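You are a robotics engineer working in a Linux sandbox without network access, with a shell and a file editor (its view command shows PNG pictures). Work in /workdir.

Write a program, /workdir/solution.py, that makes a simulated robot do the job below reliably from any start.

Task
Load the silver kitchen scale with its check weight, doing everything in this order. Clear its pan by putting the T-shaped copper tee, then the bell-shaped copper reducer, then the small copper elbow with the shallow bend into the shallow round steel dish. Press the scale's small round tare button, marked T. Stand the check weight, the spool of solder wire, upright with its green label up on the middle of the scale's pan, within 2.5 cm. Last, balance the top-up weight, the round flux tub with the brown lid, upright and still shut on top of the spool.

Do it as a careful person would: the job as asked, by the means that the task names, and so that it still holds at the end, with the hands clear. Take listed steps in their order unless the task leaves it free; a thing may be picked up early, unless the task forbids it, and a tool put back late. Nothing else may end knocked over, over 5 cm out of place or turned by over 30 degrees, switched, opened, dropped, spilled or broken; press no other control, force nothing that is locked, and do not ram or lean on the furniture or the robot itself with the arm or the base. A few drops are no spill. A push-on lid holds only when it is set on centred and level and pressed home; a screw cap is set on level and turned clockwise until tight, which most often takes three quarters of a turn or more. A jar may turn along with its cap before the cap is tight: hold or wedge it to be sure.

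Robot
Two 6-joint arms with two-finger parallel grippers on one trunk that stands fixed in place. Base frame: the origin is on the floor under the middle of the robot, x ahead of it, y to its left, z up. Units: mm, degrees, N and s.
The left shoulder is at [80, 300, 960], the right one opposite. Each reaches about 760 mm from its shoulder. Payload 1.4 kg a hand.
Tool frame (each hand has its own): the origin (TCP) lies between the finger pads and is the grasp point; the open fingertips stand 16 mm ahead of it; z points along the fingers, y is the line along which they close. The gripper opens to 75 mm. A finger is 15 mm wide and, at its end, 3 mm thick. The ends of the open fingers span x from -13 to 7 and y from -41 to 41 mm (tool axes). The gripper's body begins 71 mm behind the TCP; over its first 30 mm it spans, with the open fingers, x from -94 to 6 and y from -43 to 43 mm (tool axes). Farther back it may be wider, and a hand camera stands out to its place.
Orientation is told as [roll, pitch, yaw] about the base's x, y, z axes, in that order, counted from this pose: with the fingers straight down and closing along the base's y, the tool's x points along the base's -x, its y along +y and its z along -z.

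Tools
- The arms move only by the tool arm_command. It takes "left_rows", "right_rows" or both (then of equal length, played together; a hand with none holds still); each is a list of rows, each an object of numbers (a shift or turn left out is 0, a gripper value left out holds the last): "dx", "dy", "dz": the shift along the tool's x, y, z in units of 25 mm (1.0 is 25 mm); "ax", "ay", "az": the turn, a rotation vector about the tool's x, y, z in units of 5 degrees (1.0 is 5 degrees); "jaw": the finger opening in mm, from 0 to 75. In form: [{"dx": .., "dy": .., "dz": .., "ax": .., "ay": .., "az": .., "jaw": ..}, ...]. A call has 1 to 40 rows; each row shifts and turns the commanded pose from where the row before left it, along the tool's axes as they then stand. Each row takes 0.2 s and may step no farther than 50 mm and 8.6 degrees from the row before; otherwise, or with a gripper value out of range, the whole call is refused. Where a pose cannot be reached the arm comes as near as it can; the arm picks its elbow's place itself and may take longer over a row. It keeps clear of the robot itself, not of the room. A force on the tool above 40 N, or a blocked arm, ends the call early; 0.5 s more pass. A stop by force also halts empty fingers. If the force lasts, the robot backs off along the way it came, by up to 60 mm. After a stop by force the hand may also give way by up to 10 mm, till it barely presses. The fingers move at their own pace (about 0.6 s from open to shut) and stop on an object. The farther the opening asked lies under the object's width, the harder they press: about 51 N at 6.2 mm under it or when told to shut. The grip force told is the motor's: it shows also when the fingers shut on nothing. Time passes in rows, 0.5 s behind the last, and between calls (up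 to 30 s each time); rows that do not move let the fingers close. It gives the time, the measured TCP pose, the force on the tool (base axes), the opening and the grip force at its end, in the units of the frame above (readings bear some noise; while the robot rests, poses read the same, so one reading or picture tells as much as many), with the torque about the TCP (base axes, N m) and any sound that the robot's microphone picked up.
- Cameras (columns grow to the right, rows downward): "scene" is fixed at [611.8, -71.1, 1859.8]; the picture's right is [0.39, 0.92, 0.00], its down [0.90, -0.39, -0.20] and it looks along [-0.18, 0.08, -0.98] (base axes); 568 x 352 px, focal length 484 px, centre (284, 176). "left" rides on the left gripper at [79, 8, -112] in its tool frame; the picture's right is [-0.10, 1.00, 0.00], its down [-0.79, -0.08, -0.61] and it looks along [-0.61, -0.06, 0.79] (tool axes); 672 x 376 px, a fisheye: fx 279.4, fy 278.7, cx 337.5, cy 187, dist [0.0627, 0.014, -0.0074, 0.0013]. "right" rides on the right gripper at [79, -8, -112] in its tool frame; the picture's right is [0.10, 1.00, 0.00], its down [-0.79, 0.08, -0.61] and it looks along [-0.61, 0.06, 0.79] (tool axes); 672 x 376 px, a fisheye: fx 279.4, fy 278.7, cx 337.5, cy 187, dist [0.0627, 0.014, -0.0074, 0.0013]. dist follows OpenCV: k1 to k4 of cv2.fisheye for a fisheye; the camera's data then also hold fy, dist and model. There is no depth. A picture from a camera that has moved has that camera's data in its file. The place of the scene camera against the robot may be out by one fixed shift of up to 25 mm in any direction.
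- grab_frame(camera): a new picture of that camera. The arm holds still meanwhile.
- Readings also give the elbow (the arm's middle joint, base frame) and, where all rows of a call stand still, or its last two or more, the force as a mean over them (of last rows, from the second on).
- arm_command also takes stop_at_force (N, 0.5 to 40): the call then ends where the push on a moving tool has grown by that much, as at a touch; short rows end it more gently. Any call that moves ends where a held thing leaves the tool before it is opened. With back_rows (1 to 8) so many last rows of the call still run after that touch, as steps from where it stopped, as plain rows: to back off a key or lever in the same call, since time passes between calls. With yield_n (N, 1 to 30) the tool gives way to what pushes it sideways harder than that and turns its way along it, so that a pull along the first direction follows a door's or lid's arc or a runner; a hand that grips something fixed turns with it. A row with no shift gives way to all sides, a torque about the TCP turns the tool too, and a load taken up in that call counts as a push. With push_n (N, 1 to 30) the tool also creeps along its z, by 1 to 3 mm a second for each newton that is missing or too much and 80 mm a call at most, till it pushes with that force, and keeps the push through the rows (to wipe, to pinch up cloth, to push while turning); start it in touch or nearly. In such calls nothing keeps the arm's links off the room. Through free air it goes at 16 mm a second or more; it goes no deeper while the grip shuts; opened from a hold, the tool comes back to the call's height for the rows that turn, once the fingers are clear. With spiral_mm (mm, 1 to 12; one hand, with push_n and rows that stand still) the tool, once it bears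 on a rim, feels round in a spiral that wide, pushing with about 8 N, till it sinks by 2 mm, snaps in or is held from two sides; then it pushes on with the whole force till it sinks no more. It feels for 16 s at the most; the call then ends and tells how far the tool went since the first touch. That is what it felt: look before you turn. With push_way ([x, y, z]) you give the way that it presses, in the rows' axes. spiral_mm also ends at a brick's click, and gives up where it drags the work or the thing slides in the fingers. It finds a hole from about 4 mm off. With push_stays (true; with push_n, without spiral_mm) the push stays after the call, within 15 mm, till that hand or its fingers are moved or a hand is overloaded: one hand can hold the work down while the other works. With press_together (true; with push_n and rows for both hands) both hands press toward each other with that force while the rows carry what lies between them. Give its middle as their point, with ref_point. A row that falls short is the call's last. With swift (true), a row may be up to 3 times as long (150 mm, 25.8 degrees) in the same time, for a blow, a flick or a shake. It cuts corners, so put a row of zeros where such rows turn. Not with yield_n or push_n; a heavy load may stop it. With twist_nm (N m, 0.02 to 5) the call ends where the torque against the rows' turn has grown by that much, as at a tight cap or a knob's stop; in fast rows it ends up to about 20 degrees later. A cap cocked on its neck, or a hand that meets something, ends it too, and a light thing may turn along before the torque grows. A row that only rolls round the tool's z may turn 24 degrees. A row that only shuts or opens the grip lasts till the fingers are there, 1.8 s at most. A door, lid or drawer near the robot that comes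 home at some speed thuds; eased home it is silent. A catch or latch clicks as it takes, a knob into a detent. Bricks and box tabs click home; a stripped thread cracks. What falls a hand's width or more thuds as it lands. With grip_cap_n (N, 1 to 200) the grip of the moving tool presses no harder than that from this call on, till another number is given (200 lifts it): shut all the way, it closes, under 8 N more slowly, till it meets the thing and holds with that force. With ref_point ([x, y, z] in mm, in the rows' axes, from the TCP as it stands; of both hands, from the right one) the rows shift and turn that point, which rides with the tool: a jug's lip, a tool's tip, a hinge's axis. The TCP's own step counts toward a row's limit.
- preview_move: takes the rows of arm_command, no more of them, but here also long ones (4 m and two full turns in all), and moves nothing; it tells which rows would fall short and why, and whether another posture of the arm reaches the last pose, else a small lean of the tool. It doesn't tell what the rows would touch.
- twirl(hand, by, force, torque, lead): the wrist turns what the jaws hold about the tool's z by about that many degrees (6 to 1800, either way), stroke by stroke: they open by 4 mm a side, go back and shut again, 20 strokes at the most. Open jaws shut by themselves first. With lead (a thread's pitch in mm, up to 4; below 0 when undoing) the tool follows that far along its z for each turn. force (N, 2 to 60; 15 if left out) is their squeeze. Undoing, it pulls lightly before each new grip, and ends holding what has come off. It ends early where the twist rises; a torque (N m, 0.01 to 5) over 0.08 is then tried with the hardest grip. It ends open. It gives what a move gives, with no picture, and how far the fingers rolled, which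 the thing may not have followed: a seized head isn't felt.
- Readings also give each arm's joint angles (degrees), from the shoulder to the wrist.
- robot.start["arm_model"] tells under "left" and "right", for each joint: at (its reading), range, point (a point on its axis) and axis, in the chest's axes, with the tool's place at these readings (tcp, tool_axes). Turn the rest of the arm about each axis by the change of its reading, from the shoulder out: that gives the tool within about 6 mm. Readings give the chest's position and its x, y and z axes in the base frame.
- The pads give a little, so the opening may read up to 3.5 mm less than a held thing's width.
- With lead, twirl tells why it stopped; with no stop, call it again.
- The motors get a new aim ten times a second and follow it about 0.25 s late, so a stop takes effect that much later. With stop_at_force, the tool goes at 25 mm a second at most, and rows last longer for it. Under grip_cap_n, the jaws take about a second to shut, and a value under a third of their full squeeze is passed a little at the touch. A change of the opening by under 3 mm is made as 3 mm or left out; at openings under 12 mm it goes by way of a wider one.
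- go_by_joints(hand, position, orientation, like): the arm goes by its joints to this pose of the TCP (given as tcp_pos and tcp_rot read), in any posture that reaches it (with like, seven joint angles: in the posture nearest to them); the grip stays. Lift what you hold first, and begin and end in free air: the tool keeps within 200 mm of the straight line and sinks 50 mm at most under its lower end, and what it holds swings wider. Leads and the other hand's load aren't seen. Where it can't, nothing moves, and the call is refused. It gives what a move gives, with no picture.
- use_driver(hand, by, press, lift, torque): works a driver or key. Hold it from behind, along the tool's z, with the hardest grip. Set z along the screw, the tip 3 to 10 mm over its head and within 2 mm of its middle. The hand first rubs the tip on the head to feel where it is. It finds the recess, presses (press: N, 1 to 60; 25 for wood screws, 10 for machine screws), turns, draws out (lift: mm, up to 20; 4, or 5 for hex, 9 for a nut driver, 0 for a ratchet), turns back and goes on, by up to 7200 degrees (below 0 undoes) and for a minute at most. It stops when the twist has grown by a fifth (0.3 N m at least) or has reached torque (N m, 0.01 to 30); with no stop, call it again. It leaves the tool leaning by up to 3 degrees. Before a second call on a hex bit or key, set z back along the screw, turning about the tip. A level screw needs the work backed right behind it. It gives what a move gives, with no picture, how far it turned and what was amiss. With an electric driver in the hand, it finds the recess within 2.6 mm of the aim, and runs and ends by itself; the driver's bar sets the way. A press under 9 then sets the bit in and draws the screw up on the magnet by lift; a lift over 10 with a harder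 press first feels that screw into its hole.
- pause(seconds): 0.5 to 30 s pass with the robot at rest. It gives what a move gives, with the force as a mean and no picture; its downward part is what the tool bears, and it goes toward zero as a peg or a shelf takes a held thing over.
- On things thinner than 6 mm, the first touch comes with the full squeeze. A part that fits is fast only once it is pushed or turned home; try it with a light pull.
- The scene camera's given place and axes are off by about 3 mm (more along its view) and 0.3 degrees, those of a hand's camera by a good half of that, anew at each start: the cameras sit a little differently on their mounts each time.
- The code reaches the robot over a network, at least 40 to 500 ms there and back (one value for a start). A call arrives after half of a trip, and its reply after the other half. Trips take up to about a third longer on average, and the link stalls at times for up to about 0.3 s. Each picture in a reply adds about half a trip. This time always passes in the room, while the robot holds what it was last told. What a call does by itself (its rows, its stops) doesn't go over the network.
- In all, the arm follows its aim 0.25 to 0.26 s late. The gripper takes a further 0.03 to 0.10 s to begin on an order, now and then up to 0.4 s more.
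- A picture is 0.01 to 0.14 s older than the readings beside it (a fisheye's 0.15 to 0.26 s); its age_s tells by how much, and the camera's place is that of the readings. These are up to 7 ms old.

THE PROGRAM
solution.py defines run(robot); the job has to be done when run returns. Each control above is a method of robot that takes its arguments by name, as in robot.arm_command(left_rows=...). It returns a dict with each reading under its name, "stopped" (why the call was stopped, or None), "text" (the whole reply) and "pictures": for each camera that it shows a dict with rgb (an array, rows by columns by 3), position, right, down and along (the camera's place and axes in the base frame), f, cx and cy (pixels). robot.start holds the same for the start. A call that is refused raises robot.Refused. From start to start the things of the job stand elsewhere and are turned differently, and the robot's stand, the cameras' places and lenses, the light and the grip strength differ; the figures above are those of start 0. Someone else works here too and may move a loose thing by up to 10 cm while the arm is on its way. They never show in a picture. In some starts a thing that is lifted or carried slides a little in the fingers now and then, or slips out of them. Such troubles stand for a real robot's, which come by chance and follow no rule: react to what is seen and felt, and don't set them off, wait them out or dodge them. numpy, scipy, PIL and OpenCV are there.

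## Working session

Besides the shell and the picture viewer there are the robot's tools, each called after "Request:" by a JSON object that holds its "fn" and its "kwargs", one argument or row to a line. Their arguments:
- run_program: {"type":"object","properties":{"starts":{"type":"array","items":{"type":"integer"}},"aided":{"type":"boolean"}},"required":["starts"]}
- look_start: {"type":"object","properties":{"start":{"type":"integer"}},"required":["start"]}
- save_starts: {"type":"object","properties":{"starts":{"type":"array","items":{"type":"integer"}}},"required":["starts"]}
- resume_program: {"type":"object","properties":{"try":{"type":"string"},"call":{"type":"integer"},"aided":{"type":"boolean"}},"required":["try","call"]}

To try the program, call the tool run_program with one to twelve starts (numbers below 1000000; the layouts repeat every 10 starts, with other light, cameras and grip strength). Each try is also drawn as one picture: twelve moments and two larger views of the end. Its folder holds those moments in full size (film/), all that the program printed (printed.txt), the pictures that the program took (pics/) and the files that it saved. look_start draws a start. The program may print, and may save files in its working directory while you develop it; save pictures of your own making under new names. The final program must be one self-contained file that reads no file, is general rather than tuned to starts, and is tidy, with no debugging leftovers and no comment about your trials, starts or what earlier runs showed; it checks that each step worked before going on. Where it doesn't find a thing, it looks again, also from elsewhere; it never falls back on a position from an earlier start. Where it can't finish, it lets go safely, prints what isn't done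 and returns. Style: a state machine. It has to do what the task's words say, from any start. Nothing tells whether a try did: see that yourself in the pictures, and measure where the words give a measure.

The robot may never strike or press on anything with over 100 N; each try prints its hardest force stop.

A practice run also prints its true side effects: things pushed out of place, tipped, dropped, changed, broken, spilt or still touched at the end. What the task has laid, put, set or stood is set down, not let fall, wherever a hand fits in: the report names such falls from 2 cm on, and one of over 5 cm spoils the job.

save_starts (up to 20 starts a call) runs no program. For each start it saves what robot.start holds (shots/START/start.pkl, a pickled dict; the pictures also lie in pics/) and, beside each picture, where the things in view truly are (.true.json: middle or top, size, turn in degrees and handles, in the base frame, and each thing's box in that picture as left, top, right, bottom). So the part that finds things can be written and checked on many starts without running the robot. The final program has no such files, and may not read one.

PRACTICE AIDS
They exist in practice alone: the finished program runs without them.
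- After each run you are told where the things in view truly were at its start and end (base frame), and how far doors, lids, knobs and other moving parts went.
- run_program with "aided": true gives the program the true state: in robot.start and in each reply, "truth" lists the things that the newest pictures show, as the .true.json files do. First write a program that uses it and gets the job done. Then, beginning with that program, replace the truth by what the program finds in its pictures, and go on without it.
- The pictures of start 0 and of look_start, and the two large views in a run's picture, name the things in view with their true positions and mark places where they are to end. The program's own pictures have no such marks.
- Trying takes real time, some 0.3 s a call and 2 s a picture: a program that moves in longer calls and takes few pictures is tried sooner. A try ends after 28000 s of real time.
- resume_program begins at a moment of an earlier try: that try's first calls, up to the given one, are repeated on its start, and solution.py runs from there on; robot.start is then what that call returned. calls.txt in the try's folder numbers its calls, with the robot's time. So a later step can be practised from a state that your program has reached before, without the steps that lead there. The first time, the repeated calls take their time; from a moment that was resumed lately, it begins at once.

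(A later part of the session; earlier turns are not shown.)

```bash
cd /workdir; cat src/a_geom.py src/b_things.py src/c_fit.py src/d_hand.py
```

```text
from collections import Counter, namedtuple

import cv2
import numpy as np
from scipy.linalg import block_diag
from scipy.spatial.transform import Rotation

AHEAD, LEFT, UP = np.eye(3)
TOOL_DOWN = np.diag([-1.0, 1.0, -1.0])


class Trouble(Exception):
    """A step did not go as planned."""


def vec(*values):
    return np.array(values, float)


def unit(v):
    return v / np.maximum(np.linalg.norm(v, axis=-1, keepdims=True), 1e-9)


def turn(rotvec):
    """Rotation matrices for one or many rotation vectors."""
    rotvec = np.asarray(rotvec, float)
    angle = np.linalg.norm(rotvec, axis=-1)[..., None, None] / np.pi
    cross = np.cross(np.eye(3), rotvec[..., None, :])
    return np.eye(3) + np.sinc(angle) * cross + 0.5 * np.sinc(angle / 2) ** 2 * cross @ cross


def about(axis, radians):
    return turn(np.multiply.outer(radians, axis))


def turn_vector(R):
    return Rotation.from_matrix(R).as_rotvec()


def yawed(degrees):
    return about(UP, np.radians(degrees))


def heading(v):
    return np.degrees(np.arctan2(v[..., 1], v[..., 0]))


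def apart(a, b):
    """The distance between two points as seen from above."""
    return np.linalg.norm((a - b)[..., :2], axis=-1)


def wrap(degrees, period=360.0):
    return (degrees + period / 2) % period - period / 2


def rotate(R, v):
    return np.einsum("...ij,...j->...i", R, v)


def grid(*choices):
    """Every combination of the choices, as one flat array for each."""
    return [values.ravel() for values in np.meshgrid(*choices, indexing="ij")]


class Pose:
    """A place and axes, or an array of them."""

    def __init__(self, p, R=np.eye(3)):
        self.p, self.R = np.array(p, float), np.array(R, float)

    def __getitem__(self, index):
        return Pose(self.p[index], self.R[index])

    def __matmul__(self, inner):
        return Pose(self.p + rotate(self.R, inner.p), self.R @ inner.R)

    def inverse(self):
        back = np.swapaxes(self.R, -1, -2)
        return Pose(-rotate(back, self.p), back)

    def point(self, own):
        return self.p + self.R @ own

    def world(self, points):
        return points @ np.swapaxes(self.R, -1, -2) + self.p[..., None, :]

    def own(self, points):
        return (points - self.p) @ self.R

    def shifted(self, offset):
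        return self.moved(np.concatenate([offset, np.zeros_like(offset)], -1))

    def moved(self, twist):
        return Pose(self.p + twist[..., :3], turn(twist[..., 3:]) @ self.R)

    def twist_to(self, other):
        return np.concatenate([other.p - self.p, turn_vector(other.R @ np.swapaxes(self.R, -1, -2))], -1)


class Camera:
    """A picture and the pose it was taken from."""

    def __init__(self, picture):
        self.rgb = np.ascontiguousarray(picture["rgb"][..., :3])
        self.p = np.array(picture["position"], float)
        u, _, v = np.linalg.svd(np.array([picture[k] for k in ("right", "down", "along")], float).T)
        self.R = u @ v
        self.f = vec(picture["f"], picture.get("fy", picture["f"]))
        self.centre = vec(picture["cx"], picture["cy"])
        self.dist = np.array(picture["dist"], float) if picture.get("model") == "fisheye" else None
        r, g, b = cv2.split(cv2.GaussianBlur(self.rgb.astype(np.float32), (0, 0), 0.7))
        total = r + g + b + 40
        self.cues = cv2.merge([(2 * r - g - b) / total, (g - r) / total, np.log(total)])
        self.blind = np.zeros(self.rgb.shape[:2], np.uint8)

    def bend(self, angle):
        return 1 + np.polyval(np.r_[self.dist[::-1], 0.0], angle * angle)

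    def lens(self, q):
        if self.dist is None:
            return q[..., :2] / np.maximum(q[..., 2:], 1.0) * self.f + self.centre
        r = np.maximum(np.hypot(q[..., 0], q[..., 1]), 1e-9)
        angle = np.arctan2(r, q[..., 2])
        return q[..., :2] * (angle * self.bend(np.minimum(angle, 1.5)) / r)[..., None] * self.f + self.centre

    def project(self, points):
        return self.lens((np.asarray(points, float) - self.p) @ self.R)

    def ray(self, uv):
        x = (np.asarray(uv, float) - self.centre) / self.f
        if self.dist is None:
            return unit(np.concatenate([x, np.ones_like(x[..., :1])], -1)) @ self.R.T
        bent = np.maximum(np.linalg.norm(x, axis=-1, keepdims=True), 1e-9)
        angle = bent
        for _ in range(8):
            angle = bent / self.bend(angle)
        return np.concatenate([x * np.sin(angle) / bent, np.cos(angle)], -1) @ self.R.T

    def on_level(self, uv, z):
        d = self.ray(uv)
        return self.p + d * (z - self.p[2]) / np.minimum(d[..., 2:], -1e-3)

    def colours(self, uv, image=None):
        flat = np.asarray(uv, np.float32).reshape(len(uv), -1, 2)
        image = self.cues if image is None else image
        out = cv2.remap(image, flat, None, cv2.INTER_LINEAR, borderMode=cv2.BORDER_REPLICATE)
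        return out.reshape(uv.shape[:-1] + image.shape[2:])


# Kinds of edge: weights of the cues (warmth, greenness, brightness), inside minus outside.
WARM, LABEL, SCREEN, DARK, BRIGHT, ANY = range(6)
EDGE_CUES = np.array([[22.0, 0, 0], [0, 50.0, -1.5], [0, 90.0, 0], [0, 0, -5.0], [0, 0, 4.0], [0, 0, 9.0]])

SCALE_TOP = 18.0
PAN_MIDDLE = vec(18, 0, SCALE_TOP)
BUTTON = vec(-86, -55, SCALE_TOP + 3)
DISH_RIM, DISH_FLOOR, DISH_DEPTH, DISH_BASE = 74.5, 63.0, 42.0, 13.0
SPOOL_RADIUS, COIL_RADIUS, SPOOL_HEIGHT = 29.0, 25.4, 42.0
LID_RADIUS, LID_UNDERSIDE, TUB_HEIGHT = 38.0, 29.0, 39.0


class Cone:
    """A cut cone round the line from a to b."""

    def __init__(self, a, b, radius_a, radius_b=None):
        self.a, self.b = vec(*a), vec(*b)
        self.ra, self.rb = radius_a, radius_a if radius_b is None else radius_b
        self.length = np.linalg.norm(self.b - self.a)
        self.axis = (self.b - self.a) / self.length
        self.u = unit(np.cross(self.axis, np.eye(3)[np.argmin(np.abs(self.axis))]))
        self.v = np.cross(self.axis, self.u)
        angles = np.linspace(0, 2 * np.pi, int(16 + max(self.ra, self.rb)), endpoint=False)
        self.spokes = np.cos(angles)[:, None] * self.u + np.sin(angles)[:, None] * self.v
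        self.corners = np.vstack([self.a + self.ra * self.spokes, self.b + self.rb * self.spokes])
        ends = self.corners.reshape(2, -1, 3)[:, ::3]
        self.skin = np.vstack([self.a, *np.linspace(*ends, int(self.length // 11) + 2)])

    def contour(self, eye):
        """Points and tangents of the outline seen from eye."""
        slope = (self.rb - self.ra) / self.length
        sight = eye - self.a
        level = self.ra + slope * (sight @ self.axis)
        facing = self.spokes @ sight > level
        points, tangents = [], []
        for end, radius, side in ((self.a, self.ra, -1), (self.b, self.rb, 1)):
            spokes = self.spokes[facing != (side * (eye - end) @ self.axis > 0)]
            points.append(end + radius * spokes)
            tangents.append(np.cross(self.axis, spokes))
        off_axis = np.hypot(sight @ self.u, sight @ self.v)
        if off_axis > abs(level) and self.length > 4:
            share = ((np.arange(self.length // 3) + 0.5) / (self.length // 3))[:, None]
            for side in (-1, 1):
                angle = np.arctan2(sight @ self.v, sight @ self.u) + side * np.arccos(level / off_axis)
                spoke = np.cos(angle) * self.u + np.sin(angle) * self.v
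                start, stop = self.a + self.ra * spoke, self.b + self.rb * spoke
                points.append(start + share * (stop - start))
                tangents.append(np.tile(unit(stop - start), (len(share), 1)))
        return np.vstack(points), np.vstack(tangents)

    def distance(self, points):
        along = (points - self.a) @ self.axis
        radial = np.linalg.norm(points - self.a - along[..., None] * self.axis, axis=-1)
        out = radial - (self.ra + (self.rb - self.ra) * np.clip(along / self.length, 0, 1))
        return box_distance(np.stack([out, np.abs(along - self.length / 2) - self.length / 2], -1))


class Plate:
    """A level rectangle with round corners, reaching from its face down by depth."""

    def __init__(self, middle, half_x, half_y, corner, depth=0.0):
        self.middle, self.half, self.depth = vec(*middle), vec(half_x, half_y), depth
        ring = [vec(sx * (half_x - corner) + corner * np.cos(a), sy * (half_y - corner) + corner * np.sin(a), 0)
                for k, (sx, sy) in enumerate(((1, 1), (-1, 1), (-1, -1), (1, -1)))
                for a in np.radians(90 * k + np.linspace(0, 90, 7))]
        ring = np.array(ring + ring[:1])
        way = np.r_[0, np.cumsum(np.linalg.norm(np.diff(ring, axis=0), axis=1))]
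        stops = np.linspace(0, way[-1], int(30 + way[-1] / 10), endpoint=False)
        trace = lambda s: np.stack([np.interp(s, way, ring[:, k], period=way[-1]) for k in range(3)], -1)
        self.points, self.tangents = self.middle + trace(stops), unit(trace(stops + 0.5) - trace(stops - 0.5))
        self.corners = np.vstack([self.middle + ring, self.points])

    def contour(self, eye):
        return self.points, self.tangents

    def distance(self, points):
        offset = points - self.middle + UP * self.depth / 2
        return box_distance(np.abs(offset) - np.r_[self.half, self.depth / 2])


class DishWall:
    """The sloping wall of the dish."""

    foot, brim = vec(DISH_FLOOR, DISH_BASE), vec(DISH_RIM - 1.5, DISH_DEPTH - 1.5)

    def distance(self, points):
        offset = np.stack([np.hypot(points[..., 0], points[..., 1]), points[..., 2]], -1) - self.foot
        slope = self.brim - self.foot
        share = np.clip(offset @ slope / (slope @ slope), -0.4, 1)
        return np.linalg.norm(offset - share[..., None] * slope, axis=-1) - 2


def box_distance(excess):
    return np.linalg.norm(np.maximum(excess, 0), axis=-1) + np.minimum(excess.max(axis=-1), 0)


def upright(bottom, top, radius, top_radius=None, at=(0, 0)):
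    return Cone((*at, bottom), (*at, top), radius, top_radius)


WIRE_END = Cone((-10, 26.5, 37.5), (-95, 26.5, 37.5), 1.5)

# The parts of each thing in its own frame, hindmost first: kind of edge and shapes.
SHAPES = {
    "scale": [(ANY, [Plate((0, 0, SCALE_TOP - 2), 110, 85.5, 20, SCALE_TOP - 2)]),
              (SCREEN, [Plate((-86, 0, SCALE_TOP), 12, 30, 0.5)]),
              (DARK, [upright(SCALE_TOP, BUTTON[2] - 0.7, 8.7, at=BUTTON[:2])])],
    "dish": [(ANY, [upright(DISH_DEPTH - 3, DISH_DEPTH - 1, DISH_RIM)]),
             (BRIGHT, [upright(DISH_BASE - 0.1, DISH_BASE, DISH_FLOOR)])],
    "spool": [(ANY, [upright(0, 2.5, SPOOL_RADIUS)]), (ANY, [upright(2.5, SPOOL_HEIGHT - 2.5, COIL_RADIUS)]),
              (None, [WIRE_END]), (ANY, [upright(SPOOL_HEIGHT - 2.5, SPOOL_HEIGHT, SPOOL_RADIUS)]),
              (LABEL, [upright(SPOOL_HEIGHT, SPOOL_HEIGHT + 0.1, 25.5)])],
    "tub": [(ANY, [upright(0, LID_UNDERSIDE, 34)]),
            (WARM, [upright(LID_UNDERSIDE + 0.5, TUB_HEIGHT - 1.3, LID_RADIUS - 0.5)])],
    "tee": [(WARM, [Cone((-9, 0, -0.4), (29, 0, 1.3), 12), Cone((-18, 0, -0.8), (-9, 0, -0.4), 8.3, 12),
                    Cone((-29, 0, -1.3), (-18, 0, -0.8), 8.3), Cone((-2, 0, 0), (-2, 26, -1.6), 9)])],
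    "elbow": [(WARM, [Cone((-19.4, 0, 0), (0.5, 0, 0), 8.4), Cone((-0.4, -0.4, 0), (13.3, 13.3, 0), 8.4)])],
    "reducer": [(WARM, [upright(0, 31, 21.7), upright(31, 52, 21.7, 8.4), upright(52, 67.5, 8.4)])],
}


FITTINGS = ("tee", "reducer", "elbow")

# The ways in which a thing can lie at rest: its axes, the height of its origin, and the step of its possible yaws.
FACE_DOWN, ON_SIDE = about(AHEAD, np.pi), about(LEFT, np.pi / 2)
RESTS = {"scale": [(np.eye(3), 0, 6)], "dish": [(np.eye(3), 0, 360)], "spool": [(np.eye(3), 0, 360)],
         "tub": [(np.eye(3), 0, 360)], "reducer": [(np.eye(3), 0, 360), (ON_SIDE, 21.7, 15)],
         "tee": [(np.eye(3), 12, 15), (FACE_DOWN, 12, 15)], "elbow": [(np.eye(3), 8.8, 15)]}


class Thing(Pose):
    """A thing of the job, with its pose in the frame of the scene camera."""

    def __init__(self, name, p, R=np.eye(3)):
        super().__init__(p, R)
        self.name, self.parts = name, SHAPES[name]
        self.shapes = [shape for _, shapes in self.parts for shape in shapes]

    def at(self, pose):
        return Thing(self.name, pose.p, pose.R)

    def corners(self):
        return self.world(np.vstack([shape.corners for shape in self.shapes]))

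    def skin(self):
        return self.world(np.vstack([shape.skin for shape in self.shapes]))

    def middle(self):
        return self.point(np.vstack([shape.corners for kind, shapes in self.parts if kind is not None
                                     for shape in shapes]).mean(axis=0))

    def foot(self):
        return self.corners()[:, 2].min()


HIDDEN = 255


def paint(camera, mask, points, value):
    uv = np.clip(camera.project(points), -2000, 2000)
    cv2.fillConvexPoly(mask, cv2.convexHull(np.int32(np.round(uv * 8))), int(value), cv2.LINE_8, 3)


def part_map(camera, things):
    """Which part shows in each pixel; nearer parts get higher numbers."""
    layers = []
    for index, thing in enumerate(things):
        depth = np.linalg.norm(thing.p - camera.p) + {"scale": 500, "dish": DISH_RIM}.get(thing.name, 0)
        for k, (kind, shapes) in enumerate(thing.parts):
            layers.append((depth - k / 100, index, kind, shapes))
        if thing.name == "dish":
            layers.append((depth - 2 * DISH_RIM, index, None, None))
    layers.sort(key=lambda layer: -layer[0])
    mask = np.zeros_like(camera.blind)
    for number, (_, index, _, shapes) in enumerate(layers, 1):
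        thing = things[index]
        for hull in [shape.corners for shape in shapes] if shapes else near_wall(thing.own(camera.p)):
            paint(camera, mask, thing.world(hull), number)
    mask[camera.blind > 0] = HIDDEN
    return mask, layers


def near_wall(eye):
    """The pieces of the dish's wall that turn their outside to the eye."""
    spokes = np.array([yawed(a)[:, 0] for a in range(0, 361, 15)])
    foot, brim = spokes * DISH_FLOOR + UP * DISH_BASE, spokes * (DISH_RIM - 4) + UP * (DISH_DEPTH - 4)
    lean = (DISH_RIM - DISH_FLOOR) / DISH_DEPTH
    return [np.vstack([foot[k:k + 2], brim[k:k + 2]]) for k in range(len(spokes) - 1)
            if spokes[k] @ eye > DISH_FLOOR + lean * eye[2]]


class Outline:
    """Sample points on those edges of the things which a camera should see."""

    def __init__(self, camera, things):
        mask, layers = part_map(camera, things)
        rows = []
        for number, (_, index, kind, shapes) in enumerate(layers, 1):
            thing = things[index]
            for shape in shapes if kind is not None else []:
                points, tangents = shape.contour(thing.own(camera.p))
                rows.append(np.hstack([thing.world(points), tangents @ thing.R.T,
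                                       np.tile(np.r_[thing.point(shape.corners.mean(0)), index, kind, number],
                                               (len(points), 1))]))
        rows = np.vstack(rows)
        uv = camera.project(rows[:, :3])
        along = unit(camera.project(rows[:, :3] + 0.2 * rows[:, 3:6]) - uv)
        normal = along[:, ::-1] * vec(1, -1)
        inward = camera.project(rows[:, :3] + 0.02 * (rows[:, 6:9] - rows[:, :3])) - uv
        normal *= -np.sign(np.sum(normal * inward, axis=1, keepdims=True))
        size = vec(*mask.shape[::-1])
        at = lambda step: mask[tuple(np.clip(np.round(uv + step * normal), 0, size - 1).astype(int).T[::-1])]
        keep = (at(-1.2) == rows[:, 11]) & (at(1.8) < rows[:, 11]) & np.all((uv > 3) & (uv < size - 4), axis=1)
        self.expected = np.bincount(rows[:, 9].astype(int), minlength=len(things))
        self.points, self.uv, self.normal = rows[keep, :3], uv[keep], normal[keep]
        self.owner, self.kind = rows[keep, 9].astype(int), rows[keep, 10].astype(int)

    def evidence(self, camera, reach):
        """How much like its edge the picture looks at steps across each sample, 0 to 1."""
        steps = np.arange(-np.ceil(reach) - 1, np.ceil(reach) + 1.1, 0.5)
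        cues = camera.colours(self.uv[:, None] + steps[:, None] * self.normal[:, None])
        rise = np.einsum("nsc,nc->ns", cues[:, :-4] - cues[:, 4:], EDGE_CUES[self.kind])
        rise = np.where((self.kind == ANY)[:, None], np.abs(rise), np.maximum(rise, 0)).astype(np.float32)
        peak = cv2.dilate(rise, np.ones((1, 7), np.uint8))
        return steps[2:-2], (rise * rise / (peak * peak + 1)) ** 2

    def agreement(self, camera, count):
        """For each thing, the mean evidence on its outline and the share of that outline in sight."""
        seen = np.bincount(self.owner, minlength=count)
        if not len(self.owner):
            return np.zeros(count), np.zeros(count)
        best = self.evidence(camera, 1)[1].max(axis=1)
        return np.bincount(self.owner, best, count) / np.maximum(seen, 1), seen / np.maximum(self.expected, 1)


def fit(camera, things, slack, camera_prior=None, widths=(3, 2, 1.4, 1, 1)):
    """Move the things, and the camera if it has a prior, till their outlines lie on the picture's edges.

    slack is, for each thing, how far it may be off sideways and in height (mm), in tilt and in yaw (degrees);
    camera_prior is the mean pose and covariance of the camera. Gives the camera's covariance.
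    """
    count = 6 + 6 * len(things)
    spread = np.maximum(np.reshape(slack, (-1, 4))[:, [0, 0, 1, 2, 2, 3]], 1e-3) * np.repeat([1, np.pi / 180], 3)
    stiffness = block_diag(np.linalg.inv(camera_prior[1]) if camera_prior else 1e12 * np.eye(6),
                           np.diag(spread.ravel() ** -2.0))
    state, information = np.zeros(count), stiffness
    for width in widths:
        outline = Outline(camera, things)
        if not len(outline.owner):
            break
        if camera_prior:
            state[:6] = camera_prior[0].twist_to(camera)
        pull = np.stack([np.sum((camera.project(outline.points + 0.1 * e) - outline.uv) * outline.normal, axis=1)
                         for e in np.eye(3)], axis=1) * 10
        jacobian = np.zeros((len(pull), count))
        jacobian[:, :6] = -np.hstack([pull, np.cross(outline.points - camera.p, pull)])
        for index, thing in enumerate(things):
            own = outline.owner == index
            jacobian[own, 6 + 6 * index:12 + 6 * index] = np.hstack(
                [pull[own], np.cross(outline.points[own] - thing.p, pull[own])])
        steps, evidence = outline.evidence(camera, 3.5 * width)
        trust = np.where(outline.kind == ANY, 0.05, 0.25) / (0.5 + width * width / 2)
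        change = np.zeros(count)
        for _ in range(5):
            near = evidence * np.exp(-0.5 * ((steps - (jacobian @ change)[:, None]) / width) ** 2)
            mass = near.sum(axis=1) + 1e-9
            weight = trust * mass / (mass + 0.8)
            information = stiffness + jacobian.T @ (jacobian * weight[:, None])
            change = np.linalg.solve(information, jacobian.T @ (weight * (near @ steps) / mass) - stiffness @ state)
        state += change
        for body, step in zip([camera] + things, change.reshape(-1, 6)):
            body.p, body.R = body.p + step[:3], turn(step[3:]) @ body.R
    return np.linalg.inv(information)[:6, :6]


# Sections of a finger from tip to root: z, how far it reaches along -x, and its thickness.
FINGER = np.array([(16, 9, 3.5), (-14, 26, 9), (-57, 58, 27), (-72, 90, 27)], float)
FINGER_EDGE = 7.0
FINGERTIP = vec(FINGER_EDGE, 0, FINGER[0, 0])
FULL_OPENING = 75.0
HAND_CAMERA, CAMERA_FOOT = vec(82, 0, -116), vec(-10, 0, -135)


def fingers(opening, depths):
    """Points round both fingers at these depths, in the tool frame."""
    sections = [(z, *(np.interp(-z, -FINGER[:, 0], FINGER[:, k]) for k in (1, 2))) for z in depths]
    return np.array([[(x, side * (opening / 2 + y), z) for z, back, thick in sections
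                      for x in np.linspace(-back, FINGER_EDGE, 3) for y in (0, thick)] for side in (-1, 1)])


def hand_body():
    return np.column_stack(grid(np.linspace(-94, 6, 4), np.linspace(-43, 43, 4), (-67, -110, -150)))


def hand_balls(opening, held=None):
    """The hand, its camera and what it holds as balls (x, y, z, radius) in the tool frame."""
    groups = [(fingers(opening, [16, 11, 5, -2, -10, -20, -32, -45, -60]).reshape(-1, 3), 0), (hand_body(), 6),
              (np.linspace(HAND_CAMERA, CAMERA_FOOT, 6), 10), (HAND_CAMERA[None], 23)]
    if held:
        groups.append((held.skin(), 0))
    return np.vstack([np.column_stack([points, np.full(len(points), radius)]) for points, radius in groups])


def blind_spots(camera, hand, opening):
    """Mark where the gripper and the lens's dark border fill a hand camera's picture."""
    pieces = [finger for k in range(3) for finger in fingers(opening - 1, FINGER[k:k + 2, 0])]
    for piece in pieces + [hand_body()]:
        paint(camera, camera.blind, hand.world(((piece[:, None] + piece) / 2).reshape(-1, 3)), 1)
    rows, columns = np.indices(camera.blind.shape)
    camera.blind[np.hypot(columns - camera.centre[0], rows - camera.centre[1]) > 1.16 * camera.f[0]] = 1


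def coarse_aim(camera, things, span):
    """Turns of the camera, up to span degrees, that bring the outlines nearest to edges of their kind."""
    outline = Outline(camera, things)
    sure = outline.kind != ANY
    if sure.sum() < 10:
        return [np.eye(3)]
    step = max(span / 9, 0.4)
    kinds = outline.kind[sure]
    slopes = []
    for weights in EDGE_CUES[:ANY]:
        cue = cv2.GaussianBlur((camera.cues @ weights).astype(np.float32), (0, 0), 1.0)
        slope = -np.dstack(np.gradient(cue)[::-1]) * 2.5
        slope *= np.linalg.norm(slope, axis=2, keepdims=True) / (1 + np.sum(slope * slope, axis=2, keepdims=True))
        slope[camera.blind > 0] = 0
        slopes.append(cv2.GaussianBlur(slope, (0, 0), 2.0 * step))
    angles = np.arange(-span, span + 1e-6, step)
    turns = Rotation.from_rotvec([(a, b, c) for a in angles for b in angles for c in angles[1::2]], degrees=True)
    sight = (outline.points[sure] - camera.p) @ camera.R
    score = np.zeros(len(turns))
    for kind in set(kinds):
        own = np.flatnonzero(kinds == kind)
        share = np.ceil(len(own) / 60)
        own = own[::int(share)]
        uv = camera.lens(sight[own] @ turns.as_matrix())
        score += np.sqrt(share) * np.einsum("tnk,nk->t", camera.colours(uv, slopes[kind]), outline.normal[sure][own])
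    best, vectors = [], turns.as_rotvec(degrees=True)
    for _ in range(3):
        k = int(np.argmax(score))
        best.append(turns[k].as_matrix())
        score[np.linalg.norm((vectors - vectors[k]) * vec(1, 1, 0.5), axis=1) < 2.5 * step] = -np.inf
    return best
```

```bash
cd /workdir; cat src/e_scene.py src/f_arm.py
```

```text
GRID = 2.0


class TopView:
    """The edges in a picture as seen from straight above, within a zone of the bench."""

    def __init__(self, camera, middle, half):
        self.camera, self.fields = camera, {}
        steps = [np.arange(-h, h + 1, GRID) for h in half]
        self.spots = np.dstack(np.meshgrid(*steps, indexing="ij")) + middle[:2]

    def field(self, kind, level):
        """Strength and direction of edges; those of no fixed sign have their angle doubled."""
        key = kind, round(level / 4)
        if key not in self.fields:
            uv = self.camera.project(np.dstack([self.spots, np.full(self.spots.shape[:2], level)]))
            gx, gy = np.gradient(self.camera.colours(uv) @ EDGE_CUES[kind] * -2.0)
            slope = gx + 1j * gy
            field = slope * (slope if kind == ANY else np.abs(slope)) / (1 + np.abs(slope) ** 2)
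            field[self.camera.colours(uv, self.camera.blind) > 0] = 0
            field[np.any((uv < 0) | (uv > vec(*self.camera.blind.shape[::-1]) - 1), axis=2)] = 0
            self.fields[key] = cv2.GaussianBlur(np.dstack([field.real, field.imag]).astype(np.float32), (0, 0), 0.8)
        return self.fields[key]

    def match(self, thing):
        """How well the thing's outline fits with the thing shifted to each spot."""
        outline = Outline(self.camera, [thing])
        score = np.zeros(self.spots.shape[:2], np.float32)
        for kind in set(outline.kind):
            own = outline.kind == kind
            level = outline.points[own, 2].mean()
            spots = self.camera.on_level(outline.uv[own], level)
            ahead = self.camera.on_level(outline.uv[own] + outline.normal[own], level) - spots
            way = np.exp(1j * np.arctan2(ahead[:, 1], ahead[:, 0]) * (2 if kind == ANY else 1))
            cells = np.round((spots - thing.p)[:, :2] / GRID).astype(int)
            radius = np.abs(cells).max()
            kernel = np.zeros((2 * radius + 1,) * 2, complex)
            np.add.at(kernel, tuple((cells + radius).T), way)
            for channel, weights in zip(cv2.split(self.field(kind, level)), (kernel.real, kernel.imag)):
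                score += cv2.filter2D(channel, -1, weights.astype(np.float32), borderType=cv2.BORDER_CONSTANT)
        return score / max(len(outline.kind), 1)

    def candidates(self, models, count, odds=1.0):
        """The best few placings of the given, differently turned, models of a thing."""
        scores = np.array([self.match(model) * odds for model in models])
        found = []
        for _ in range(count):
            k, row, column = np.unravel_index(np.argmax(scores), scores.shape)
            found.append(Thing(models[k].name, np.r_[self.spots[row, column], models[k].p[2]], models[k].R))
            alike = [np.linalg.norm(turn_vector(model.R @ models[k].R.T)) < 0.7 for model in models]
            scores[alike, max(row - 5, 0):row + 6, max(column - 5, 0):column + 6] = -1
        return found


LIKELY_LEVELS, WORK_ZONE = (855, 890, 925), (vec(560, 0, 0), (290, 420))
CONVINCING = {"scale": 0.25, "dish": 0.2, "spool": 0.25, "tub": 0.2, "tee": 0.15, "reducer": 0.2, "elbow": 0.15}


def right_hue(camera, thing):
    """Whether what should be brown or copper is so in the picture, rather than red or yellow."""
    kind, shapes = thing.parts[-1]
    area = np.zeros_like(camera.blind)
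    for shape in shapes:
        paint(camera, area, thing.world(shape.corners), 1)
    red, green, blue = camera.rgb[area > camera.blind].astype(float).T
    return kind != WARM or (len(red) > 0 and 0.26 < np.median((green - blue) / np.maximum(red - blue, 1)) < 0.7)


def settle(camera, thing, slack, others):
    """Fit a thing to a picture from near by; gives how well it then fits and the share of it in sight."""
    fit(camera, [thing], slack, widths=(3, 2, 1.4, 1, 1, 0.8))
    match, share = Outline(camera, [thing] + others).agreement(camera, 1 + len(others))
    return match[0], share[0]


def likeness(camera, thing, others, rise=0):
    """Fit a resting thing to a picture, and tell how sure it is that the picture shows it there."""
    match, share = settle(camera, thing, (10, rise, 0, 6) if thing.name == "scale" else (5, 0, 0, 10), others)
    return match * np.sqrt(share) * right_hue(camera, thing)


def wire_yaw(camera, spool):
    """The yaw of the spool at which its loose end of wire lies on a thin line in the picture."""
    yaws = np.arange(0, 360, 1.5)
    poses = Pose(np.tile(spool.p, (len(yaws), 1)), yawed(yaws))
    line = np.linspace(WIRE_END.a, WIRE_END.b, 24)[4:-1]
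    left, on, right = (camera.colours(camera.project(poses.world(line + side * LEFT)))[..., 2] for side in (-4.5, 0, 4.5))
    ridge = np.maximum(np.minimum(on - left, on - right), np.minimum(left - on, right - on))
    return yaws[np.argmax(np.clip(ridge, -0.03, 0.08).mean(axis=1))]


class Bench:
    """Where the things of the job are believed to be."""

    def __init__(self):
        self.things = {}

    def __getitem__(self, name):
        return self.things[name]

    def but(self, *names):
        return [thing for name, thing in self.things.items() if name not in names]

    def put(self, thing):
        """Note a thing's pose; what lies in the dish goes along with it."""
        if thing.name == "dish" and "dish" in self.things:
            for other in self.but("dish"):
                if other.name in FITTINGS and self.in_dish(other.middle()):
                    other.p = other.p + thing.p - self["dish"].p
        self.things[thing.name] = thing

    def in_dish(self, point):
        return "dish" in self.things and apart(point, self["dish"].p) < DISH_FLOOR

    def on_pan(self, point):
        return np.all(np.abs(self["scale"].own(point)[:2]) < SHAPES["scale"][0][1][0].half)

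    def level_under(self, point, name):
        """The height of what a thing would rest on there."""
        if name == "tub" and "spool" in self.things and apart(point, self["spool"].p) < SPOOL_RADIUS:
            return self["spool"].p[2] + SPOOL_HEIGHT
        if name in FITTINGS and self.in_dish(point):
            return self["dish"].p[2] + DISH_BASE
        return self["scale"].p[2] + SCALE_TOP * (name != "dish" and self.on_pan(point))

    def seek_scale(self, camera):
        """The best fit of the scale in a picture, and how well it fits."""
        known = self.things.get("scale")
        middle, half = (known.p, (130, 130)) if known else WORK_ZONE
        view, results = TopView(camera, middle, half), []
        yaws = heading(known.R[:, 0]) + np.arange(-60, 61, 6) if known else np.arange(0, 360, 6)
        for level in [known.p[2]] if known else LIKELY_LEVELS:
            models = [Thing("scale", np.r_[middle[:2], level], yawed(yaw)) for yaw in yaws]
            results += [(likeness(camera, scale, [], 0 if known else 25), scale) for scale in view.candidates(models, 2)]
        return max(results, key=lambda result: result[0])

    def odds(self, name, spots):
        """How likely a thing is at these spots: more where it was, and not in the dish's wall, which mirrors copper."""
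        odds = np.ones(spots.shape[:-1])
        if name in self.things:
            odds += 0.3 * np.exp(-(apart(spots[..., :2], self[name].p[:2]) / 15) ** 2)
        if name != "dish" and "dish" in self.things:
            out = apart(spots[..., :2], self["dish"].p[:2])
            odds *= (out < DISH_FLOOR - 6) | (out > DISH_RIM + 6)
        return odds

    def seek(self, camera, name, middle, half, others):
        """The best fit of a thing within a zone of a picture, beside the others, and how well it fits."""
        if name == "scale":
            return self.seek_scale(camera)
        blind, results = camera.blind.copy(), []
        for shape, other in [(shape, other) for other in others if other.name not in ("scale", "dish")
                             for shape in other.shapes]:
            paint(camera, camera.blind, other.world(shape.corners), 1)
        view, level = TopView(camera, middle, half), self.level_under(middle, name)
        for axes, height, step in RESTS[name]:
            models = [Thing(name, np.r_[middle[:2], level + height], yawed(yaw) @ axes) for yaw in range(0, 360, step)]
            for thing in view.candidates(models, 3, self.odds(name, view.spots)):
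                centre = thing.middle()
                rise = self.level_under(centre, name) - level
                thing.p = thing.p + camera.on_level(camera.project(centre), centre[2] + rise) - centre
                results.append((likeness(camera, thing, others), thing))
        camera.blind = blind
        score, thing = max(results, key=lambda result: result[0] * self.odds(name, result[1].p))
        if name == "spool":
            thing.R = yawed(wire_yaw(camera, thing))
        return score, thing

    def zone(self, name, widen=0):
        """Where to search: round the last known place, else the pan for a fitting, else the whole bench."""
        if name in self.things:
            return self[name].middle(), (150 + widen,) * 2
        return (self["scale"].p, (130 + widen,) * 2) if name in FITTINGS else WORK_ZONE

    def survey(self, camera, names, failures):
        """Find these things afresh in a picture; gives the names of those that it doesn't show.

        With each failure to find one, the search goes wider and asks less.
        """
        missing = []
        for name in names:
            found = [thing for thing in self.things.values() if thing.name not in names[names.index(name):] + missing]
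            score, thing = self.seek(camera, name, *self.zone(name, 30 * failures), found)
            if score > CONVINCING[name] + max(0.08 - 0.03 * failures, 0):
                self.put(thing)
            elif name == "scale":
                return list(names)
            else:
                missing.append(name)
        return missing


class Linkage:
    """The kinematics of an arm; its joints are swing, shoulder, elbow, wrist pitch, wrist bend and roll."""

    AXES = [UP, LEFT, LEFT, LEFT, AHEAD, UP]

    def __init__(self, model, chest):
        at, ranges, points, axes = (np.delete(np.array(model[key]), 2, 0) for key in ("at", "range", "point", "axis"))
        points = points + chest
        tool = Pose(model["tcp"] + chest, Rotation.from_matrix(np.transpose(model["tool_axes"])).as_matrix())
        wrist = points[4] + axes[4] * ((points[5] - points[4]) @ axes[4])
        self.base = np.r_[points[0, :2], points[1, 2]]
        self.links = np.linalg.norm(np.diff([self.base, *points[1:4], wrist], axis=0), axis=1)
        self.wrist = (wrist - tool.p) @ tool.R
        q = self.joints(tool)
        sense = np.sign(np.sum(axes * self.jacobian(q)[3:].T, axis=1))
        self.limits = np.sort(q[:, None] + sense[:, None] * np.radians(ranges - at[:, None]))
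        self.limits[2, 0] = np.radians(10)

    def pose(self, q):
        p, R = self.base, np.eye(3)
        for k, (axis, link) in enumerate(zip(self.AXES, [AHEAD, UP, UP, UP, None, None])):
            R = R @ about(axis, q[..., k])
            if link is not None:
                p = p + R @ link * self.links[k]
        return Pose(p - R @ self.wrist, R)

    def joints(self, pose):
        """Joint angles for poses; for one that is too far away the elbow comes out straight."""
        offset, upper, fore, hand = self.links
        x, y, z = np.moveaxis(pose.p + pose.R @ self.wrist - self.base, -1, 0)
        swing = np.arctan2(y, x)
        R = about(UP, -swing) @ pose.R
        pitch = np.arctan2(R[..., 0, 2], R[..., 2, 2]) % (2 * np.pi)
        out, rise = np.hypot(x, y) - offset - hand * np.sin(pitch), z - hand * np.cos(pitch)
        elbow = np.arccos(np.clip((out ** 2 + rise ** 2 - upper ** 2 - fore ** 2) / (2 * upper * fore), -1, 1))
        shoulder = np.arctan2(out, rise) - np.arctan2(fore * np.sin(elbow), upper + fore * np.cos(elbow))
        return np.stack([swing, shoulder, elbow, pitch - shoulder - elbow, -np.arcsin(np.clip(R[..., 1, 2], -1, 1)),
                         np.arctan2(R[..., 1, 0], R[..., 1, 1])], -1)

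    def spare(self, q):
        """The degrees that are left to the nearest limit of a joint."""
        return np.degrees(np.minimum(q - self.limits[:, 0], self.limits[:, 1] - q).min(axis=-1))

    def friction(self, q):
        """How far each joint trails its command; the shoulder's friction grows with the arm's reach."""
        return np.radians([0.18, max(0.3, apart(self.pose(q).p, self.base) / 680), 0.42, 0.42, 0.33, 0.28])

    def jacobian(self, q):
        return self.pose(q).twist_to(self.pose(q + 1e-5 * np.eye(6))).T / 1e-5


def variances(mm, degrees):
    return np.diag(np.repeat([mm, np.radians(degrees)], 3) ** 2)


class PoseError:
    """How the true hand lies off its reading: a Gaussian process over the postures it was seen in."""

    def __init__(self, linkage):
        self.linkage, self.sights, self.errors, self.noises = linkage, [], [], []

    def sight(self, q, number):
        in_tool = np.kron(np.diag([2.0, np.radians(2.5)]), self.linkage.pose(q).R)
        return q, number, np.hstack([np.eye(6, 3) * 15, self.linkage.jacobian(q) * np.radians(0.7), in_tool])

    @staticmethod
    def kernel(a, b):
        alike, recent = np.exp(-np.sum((a[0] - b[0]) ** 2)), 0.5 ** abs(a[1] - b[1])
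        return a[2] @ b[2].T + alike * variances(2, 0.5) + recent * variances(0.9, 0.25)

    def add(self, q, error, noise):
        self.sights.append(self.sight(q, len(self.sights) + 1))
        self.errors.append(error)
        self.noises.append(noise + variances(0.2, 0.05))
        gram = np.block([[self.kernel(a, b) for b in self.sights] for a in self.sights])
        self.inverse = np.linalg.inv(gram + block_diag(*self.noises))

    def predict(self, q, later=0):
        """Mean and covariance of the twist from the read pose to the true one."""
        here = self.sight(q, len(self.sights) + later)
        if not self.sights:
            return np.zeros(6), self.kernel(here, here)
        cross = np.hstack([self.kernel(here, other) for other in self.sights])
        gain = cross @ self.inverse
        return gain @ np.concatenate(self.errors), self.kernel(here, here) - gain @ cross.T


JOINT_STIFFNESS = vec(80, 80, 80, 10, 10, 10) * 1000
ROW_TIME, MOST_ROWS = 0.2, 40


def tool_axes(azimuth, lean, tilt=0.0):
    """Fingers leaning out from straight down toward an azimuth, their closing line tilted out of level."""
    return yawed(azimuth) @ about(AHEAD, np.radians(tilt)) @ about(LEFT, -np.radians(lean)) @ TOOL_DOWN


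def stride(twist):
    return np.maximum(np.linalg.norm(twist[..., :3], axis=-1), 200 * np.linalg.norm(twist[..., 3:], axis=-1))


class Arm:
    """One arm, moved by true poses in the frame of the scene camera."""

    def __init__(self, robot, side):
        self.robot, self.side = robot, side
        self.linkage = Linkage(robot.start["arm_model"][side], np.array(robot.start["chest position"]))
        self.error = PoseError(self.linkage)
        self.take(robot.start)
        self.command, self.jaw = self.read, self.width
        self.bias, self.free_bias = np.zeros(6), np.zeros(6)
        self.weight, self.borne, self.lever = 0.0, 0.0, np.zeros(3)

    def take(self, reply):
        self.reply = reply
        axes = Rotation.from_euler("xyz", reply[f"{self.side}_tcp_rot"], degrees=True).as_matrix() @ TOOL_DOWN
        self.read, self.width = Pose(reply[f"{self.side}_tcp_pos"], axes), float(reply[f"{self.side}_width"])
        self.q = self.linkage.joints(self.read)

    @property
    def pose(self):
        return self.read.moved(self.error.predict(self.q)[0])

    def heard(self, sound):
        return any(line.startswith("heard") and sound in line for line in self.reply["text"].splitlines())

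    def bearing(self, point):
        return heading(point - self.linkage.base)

    def error_at(self, goal):
        return self.error.predict(self.linkage.joints(goal.moved(-self.error.predict(self.q)[0])))[0]

    def spare(self, poses, near):
        """For poses round a given one, the degrees that are left to the nearest limit of a joint."""
        return self.linkage.spare(self.linkage.joints(poses.moved(-self.error_at(near))))

    def send(self, postures, rest=2, **options):
        """Command these joint postures, a row each."""
        rows = []
        for q in postures:
            twist = self.command.twist_to(self.linkage.pose(q))
            parts = int(stride(twist) // 28) + 1
            for _ in range(parts):
                step = np.r_[twist[:3] @ self.command.R / 25, np.degrees(twist[3:] @ self.command.R) / 5] / parts
                rows.append(dict(zip(("dx", "dy", "dz", "ax", "ay", "az"), map(float, step))))
                self.command = self.command.moved(twist / parts)
        rows = [dict(row, jaw=float(self.jaw)) for row in rows + [{}] * rest]
        for first in range(0, len(rows), MOST_ROWS):
            self.take(self.robot.arm_command(**{f"{self.side}_rows": rows[first:first + MOST_ROWS]}, **options))
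            stopped = self.reply["stopped"]
            if stopped or "out of reach" in self.reply["text"]:
                self.relax()
            if stopped:
                raise Trouble(stopped.split(";")[0])

    def relax(self):
        """Make the pose that the hand has its commanded pose, after the robot has changed that by itself."""
        self.command = self.read
        position, orientation, like = (list(self.reply[f"{self.side}_{key}"]) for key in ("tcp_pos", "tcp_rot", "joint angles"))
        self.robot.go_by_joints(hand=self.side, position=position, orientation=orientation, like=like)

    def bear(self, weight, lever=None):
        """From the next move on, hold up this weight (N) at a point of the tool."""
        if weight:
            self.lever, self.free_bias = lever, self.bias
        elif self.weight:
            self.bias = self.free_bias
        self.weight = weight

    def giving(self, q, force, point):
        """How far each joint must be commanded ahead for a force at a point of the tool."""
        wrench = np.r_[force, np.cross(self.linkage.pose(q).R @ point, force)]
        return self.linkage.jacobian(q).T @ wrench / JOINT_STIFFNESS

    def postures(self, goals, speed):
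        """Joint postures, a row apart, on a way through the goals that starts and ends gently."""
        stops = [self.pose, *goals]
        twists = np.array([a.twist_to(b) for a, b in zip(stops, stops[1:])])
        marks = np.r_[0, np.cumsum(stride(twists) + 1e-6)]
        times = np.linspace(0, 1, int(np.ceil(marks[-1] / (ROW_TIME * speed))) + 2)[1:]
        shares = 0.5 * times + 0.25 * (1 - np.cos(np.pi * times))
        places = np.interp(shares * marks[-1], marks, np.arange(len(marks)))
        legs = np.minimum(places.astype(int), len(twists) - 1)
        poses = Pose([stop.p for stop in stops], [stop.R for stop in stops])[legs]
        errors = np.outer(1 - shares, self.error.predict(self.q)[0]) + np.outer(shares, self.error_at(goals[-1]))
        path = self.linkage.joints(poses.moved(twists[legs] * (places - legs)[:, None]).moved(-errors))
        if self.linkage.spare(path).min() < min(-8, self.linkage.spare(self.q) - 1):
            raise Trouble("the way is out of reach")
        return path

    def go(self, *goals, speed=130, touching=False):
        """Go through the goals, with the commands ahead of the joints by their friction and their sag."""
        before, path, lead, commands = self.q, self.postures(goals, speed), np.zeros(6), []
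        weights, self.borne = np.linspace(self.borne, self.weight, len(path) + 1)[1:], self.weight
        for q, step, weight in zip(path, np.diff([before, *path], axis=0), weights):
            lead = np.clip(lead + step / np.radians(0.06), -1, 1)
            commands.append(q + lead * self.linkage.friction(q) + self.bias + self.giving(q, UP * weight, self.lever))
        self.send(commands)
        if touching:
            return
        miss = path[-1] - self.q
        if stride(self.read.twist_to(self.linkage.pose(path[-1]))) > 45:
            raise Trouble("the arm is held up")
        slid = (np.abs(lead) > 0.99) & (np.abs(path[-1] - before) > np.radians(0.1))
        self.bias = np.clip(self.bias + 0.5 * slid * miss, -0.06, 0.06)

    def push(self, force):
        """Build up a force (N) from the fingertips, by commanding each joint as far ahead as that takes."""
        ahead = self.giving(self.q, force, FINGERTIP)
        ahead += np.sign(ahead) * self.linkage.friction(self.q) * (np.abs(ahead * JOINT_STIFFNESS) > 100)
        self.send([self.q + self.bias + share * ahead for share in np.linspace(0.2, 1, 5)], rest=3)

    def grip(self, opening, force=200):
        self.jaw = opening
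        self.send([], rest=8 if opening == 0 else 4, grip_cap_n=force)

    def look(self, things, slack):
        """Take a picture with the hand's camera and find from the things in it where the hand truly is.

        Gives the camera and the things as they fit the picture.
        """
        camera = Camera(self.robot.grab_frame(camera=self.side)["pictures"][self.side])
        blind_spots(camera, self.read, self.width)
        mount = self.read.inverse() @ camera
        mean, spread = self.error.predict(self.q, later=1)
        expected = self.read.moved(mean) @ mount
        to_camera = np.eye(6)
        to_camera[:3, 3:] = np.cross(self.read.R @ mount.p, np.eye(3))
        prior = 2 * to_camera @ spread @ to_camera.T
        doubt = np.degrees(np.sqrt(np.trace(spread[3:, 3:]) + np.trace(spread[:3, :3]) / 250 ** 2))
        camera.p, camera.R = expected.p, expected.R
        results = []
        for aim in [np.eye(3)] + coarse_aim(camera, things, float(np.clip(1.5 * doubt, 3, 12))):
            camera.p, camera.R = expected.p, expected.R @ aim
            fitted = [thing.at(thing) for thing in things]
            covariance = fit(camera, fitted, slack, (expected, prior), (6, 4, 3, 2, 1.4, 1, 1)[0 if doubt > 2 else 2:])
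            outline, off = Outline(camera, fitted), expected.twist_to(camera)
            match, share = outline.agreement(camera, len(things))
            score = np.sum((match - 0.15) * share * outline.expected) - off @ np.linalg.solve(prior, off)
            results.append((score, camera.p, camera.R, covariance, fitted))
        camera.score, camera.p, camera.R, covariance, fitted = max(results, key=lambda result: result[0])
        if camera.score > 8:
            error = self.read.twist_to(Pose(camera.p, camera.R) @ mount.inverse())
            back = np.linalg.inv(to_camera)
            own_share = np.linalg.inv(np.linalg.inv(covariance) - 0.999 * np.linalg.inv(prior))
            seen = mean + back @ own_share @ np.linalg.solve(covariance, to_camera @ (error - mean))
            self.error.add(self.q, seen, back @ own_share @ back.T)
        return camera, fitted
```

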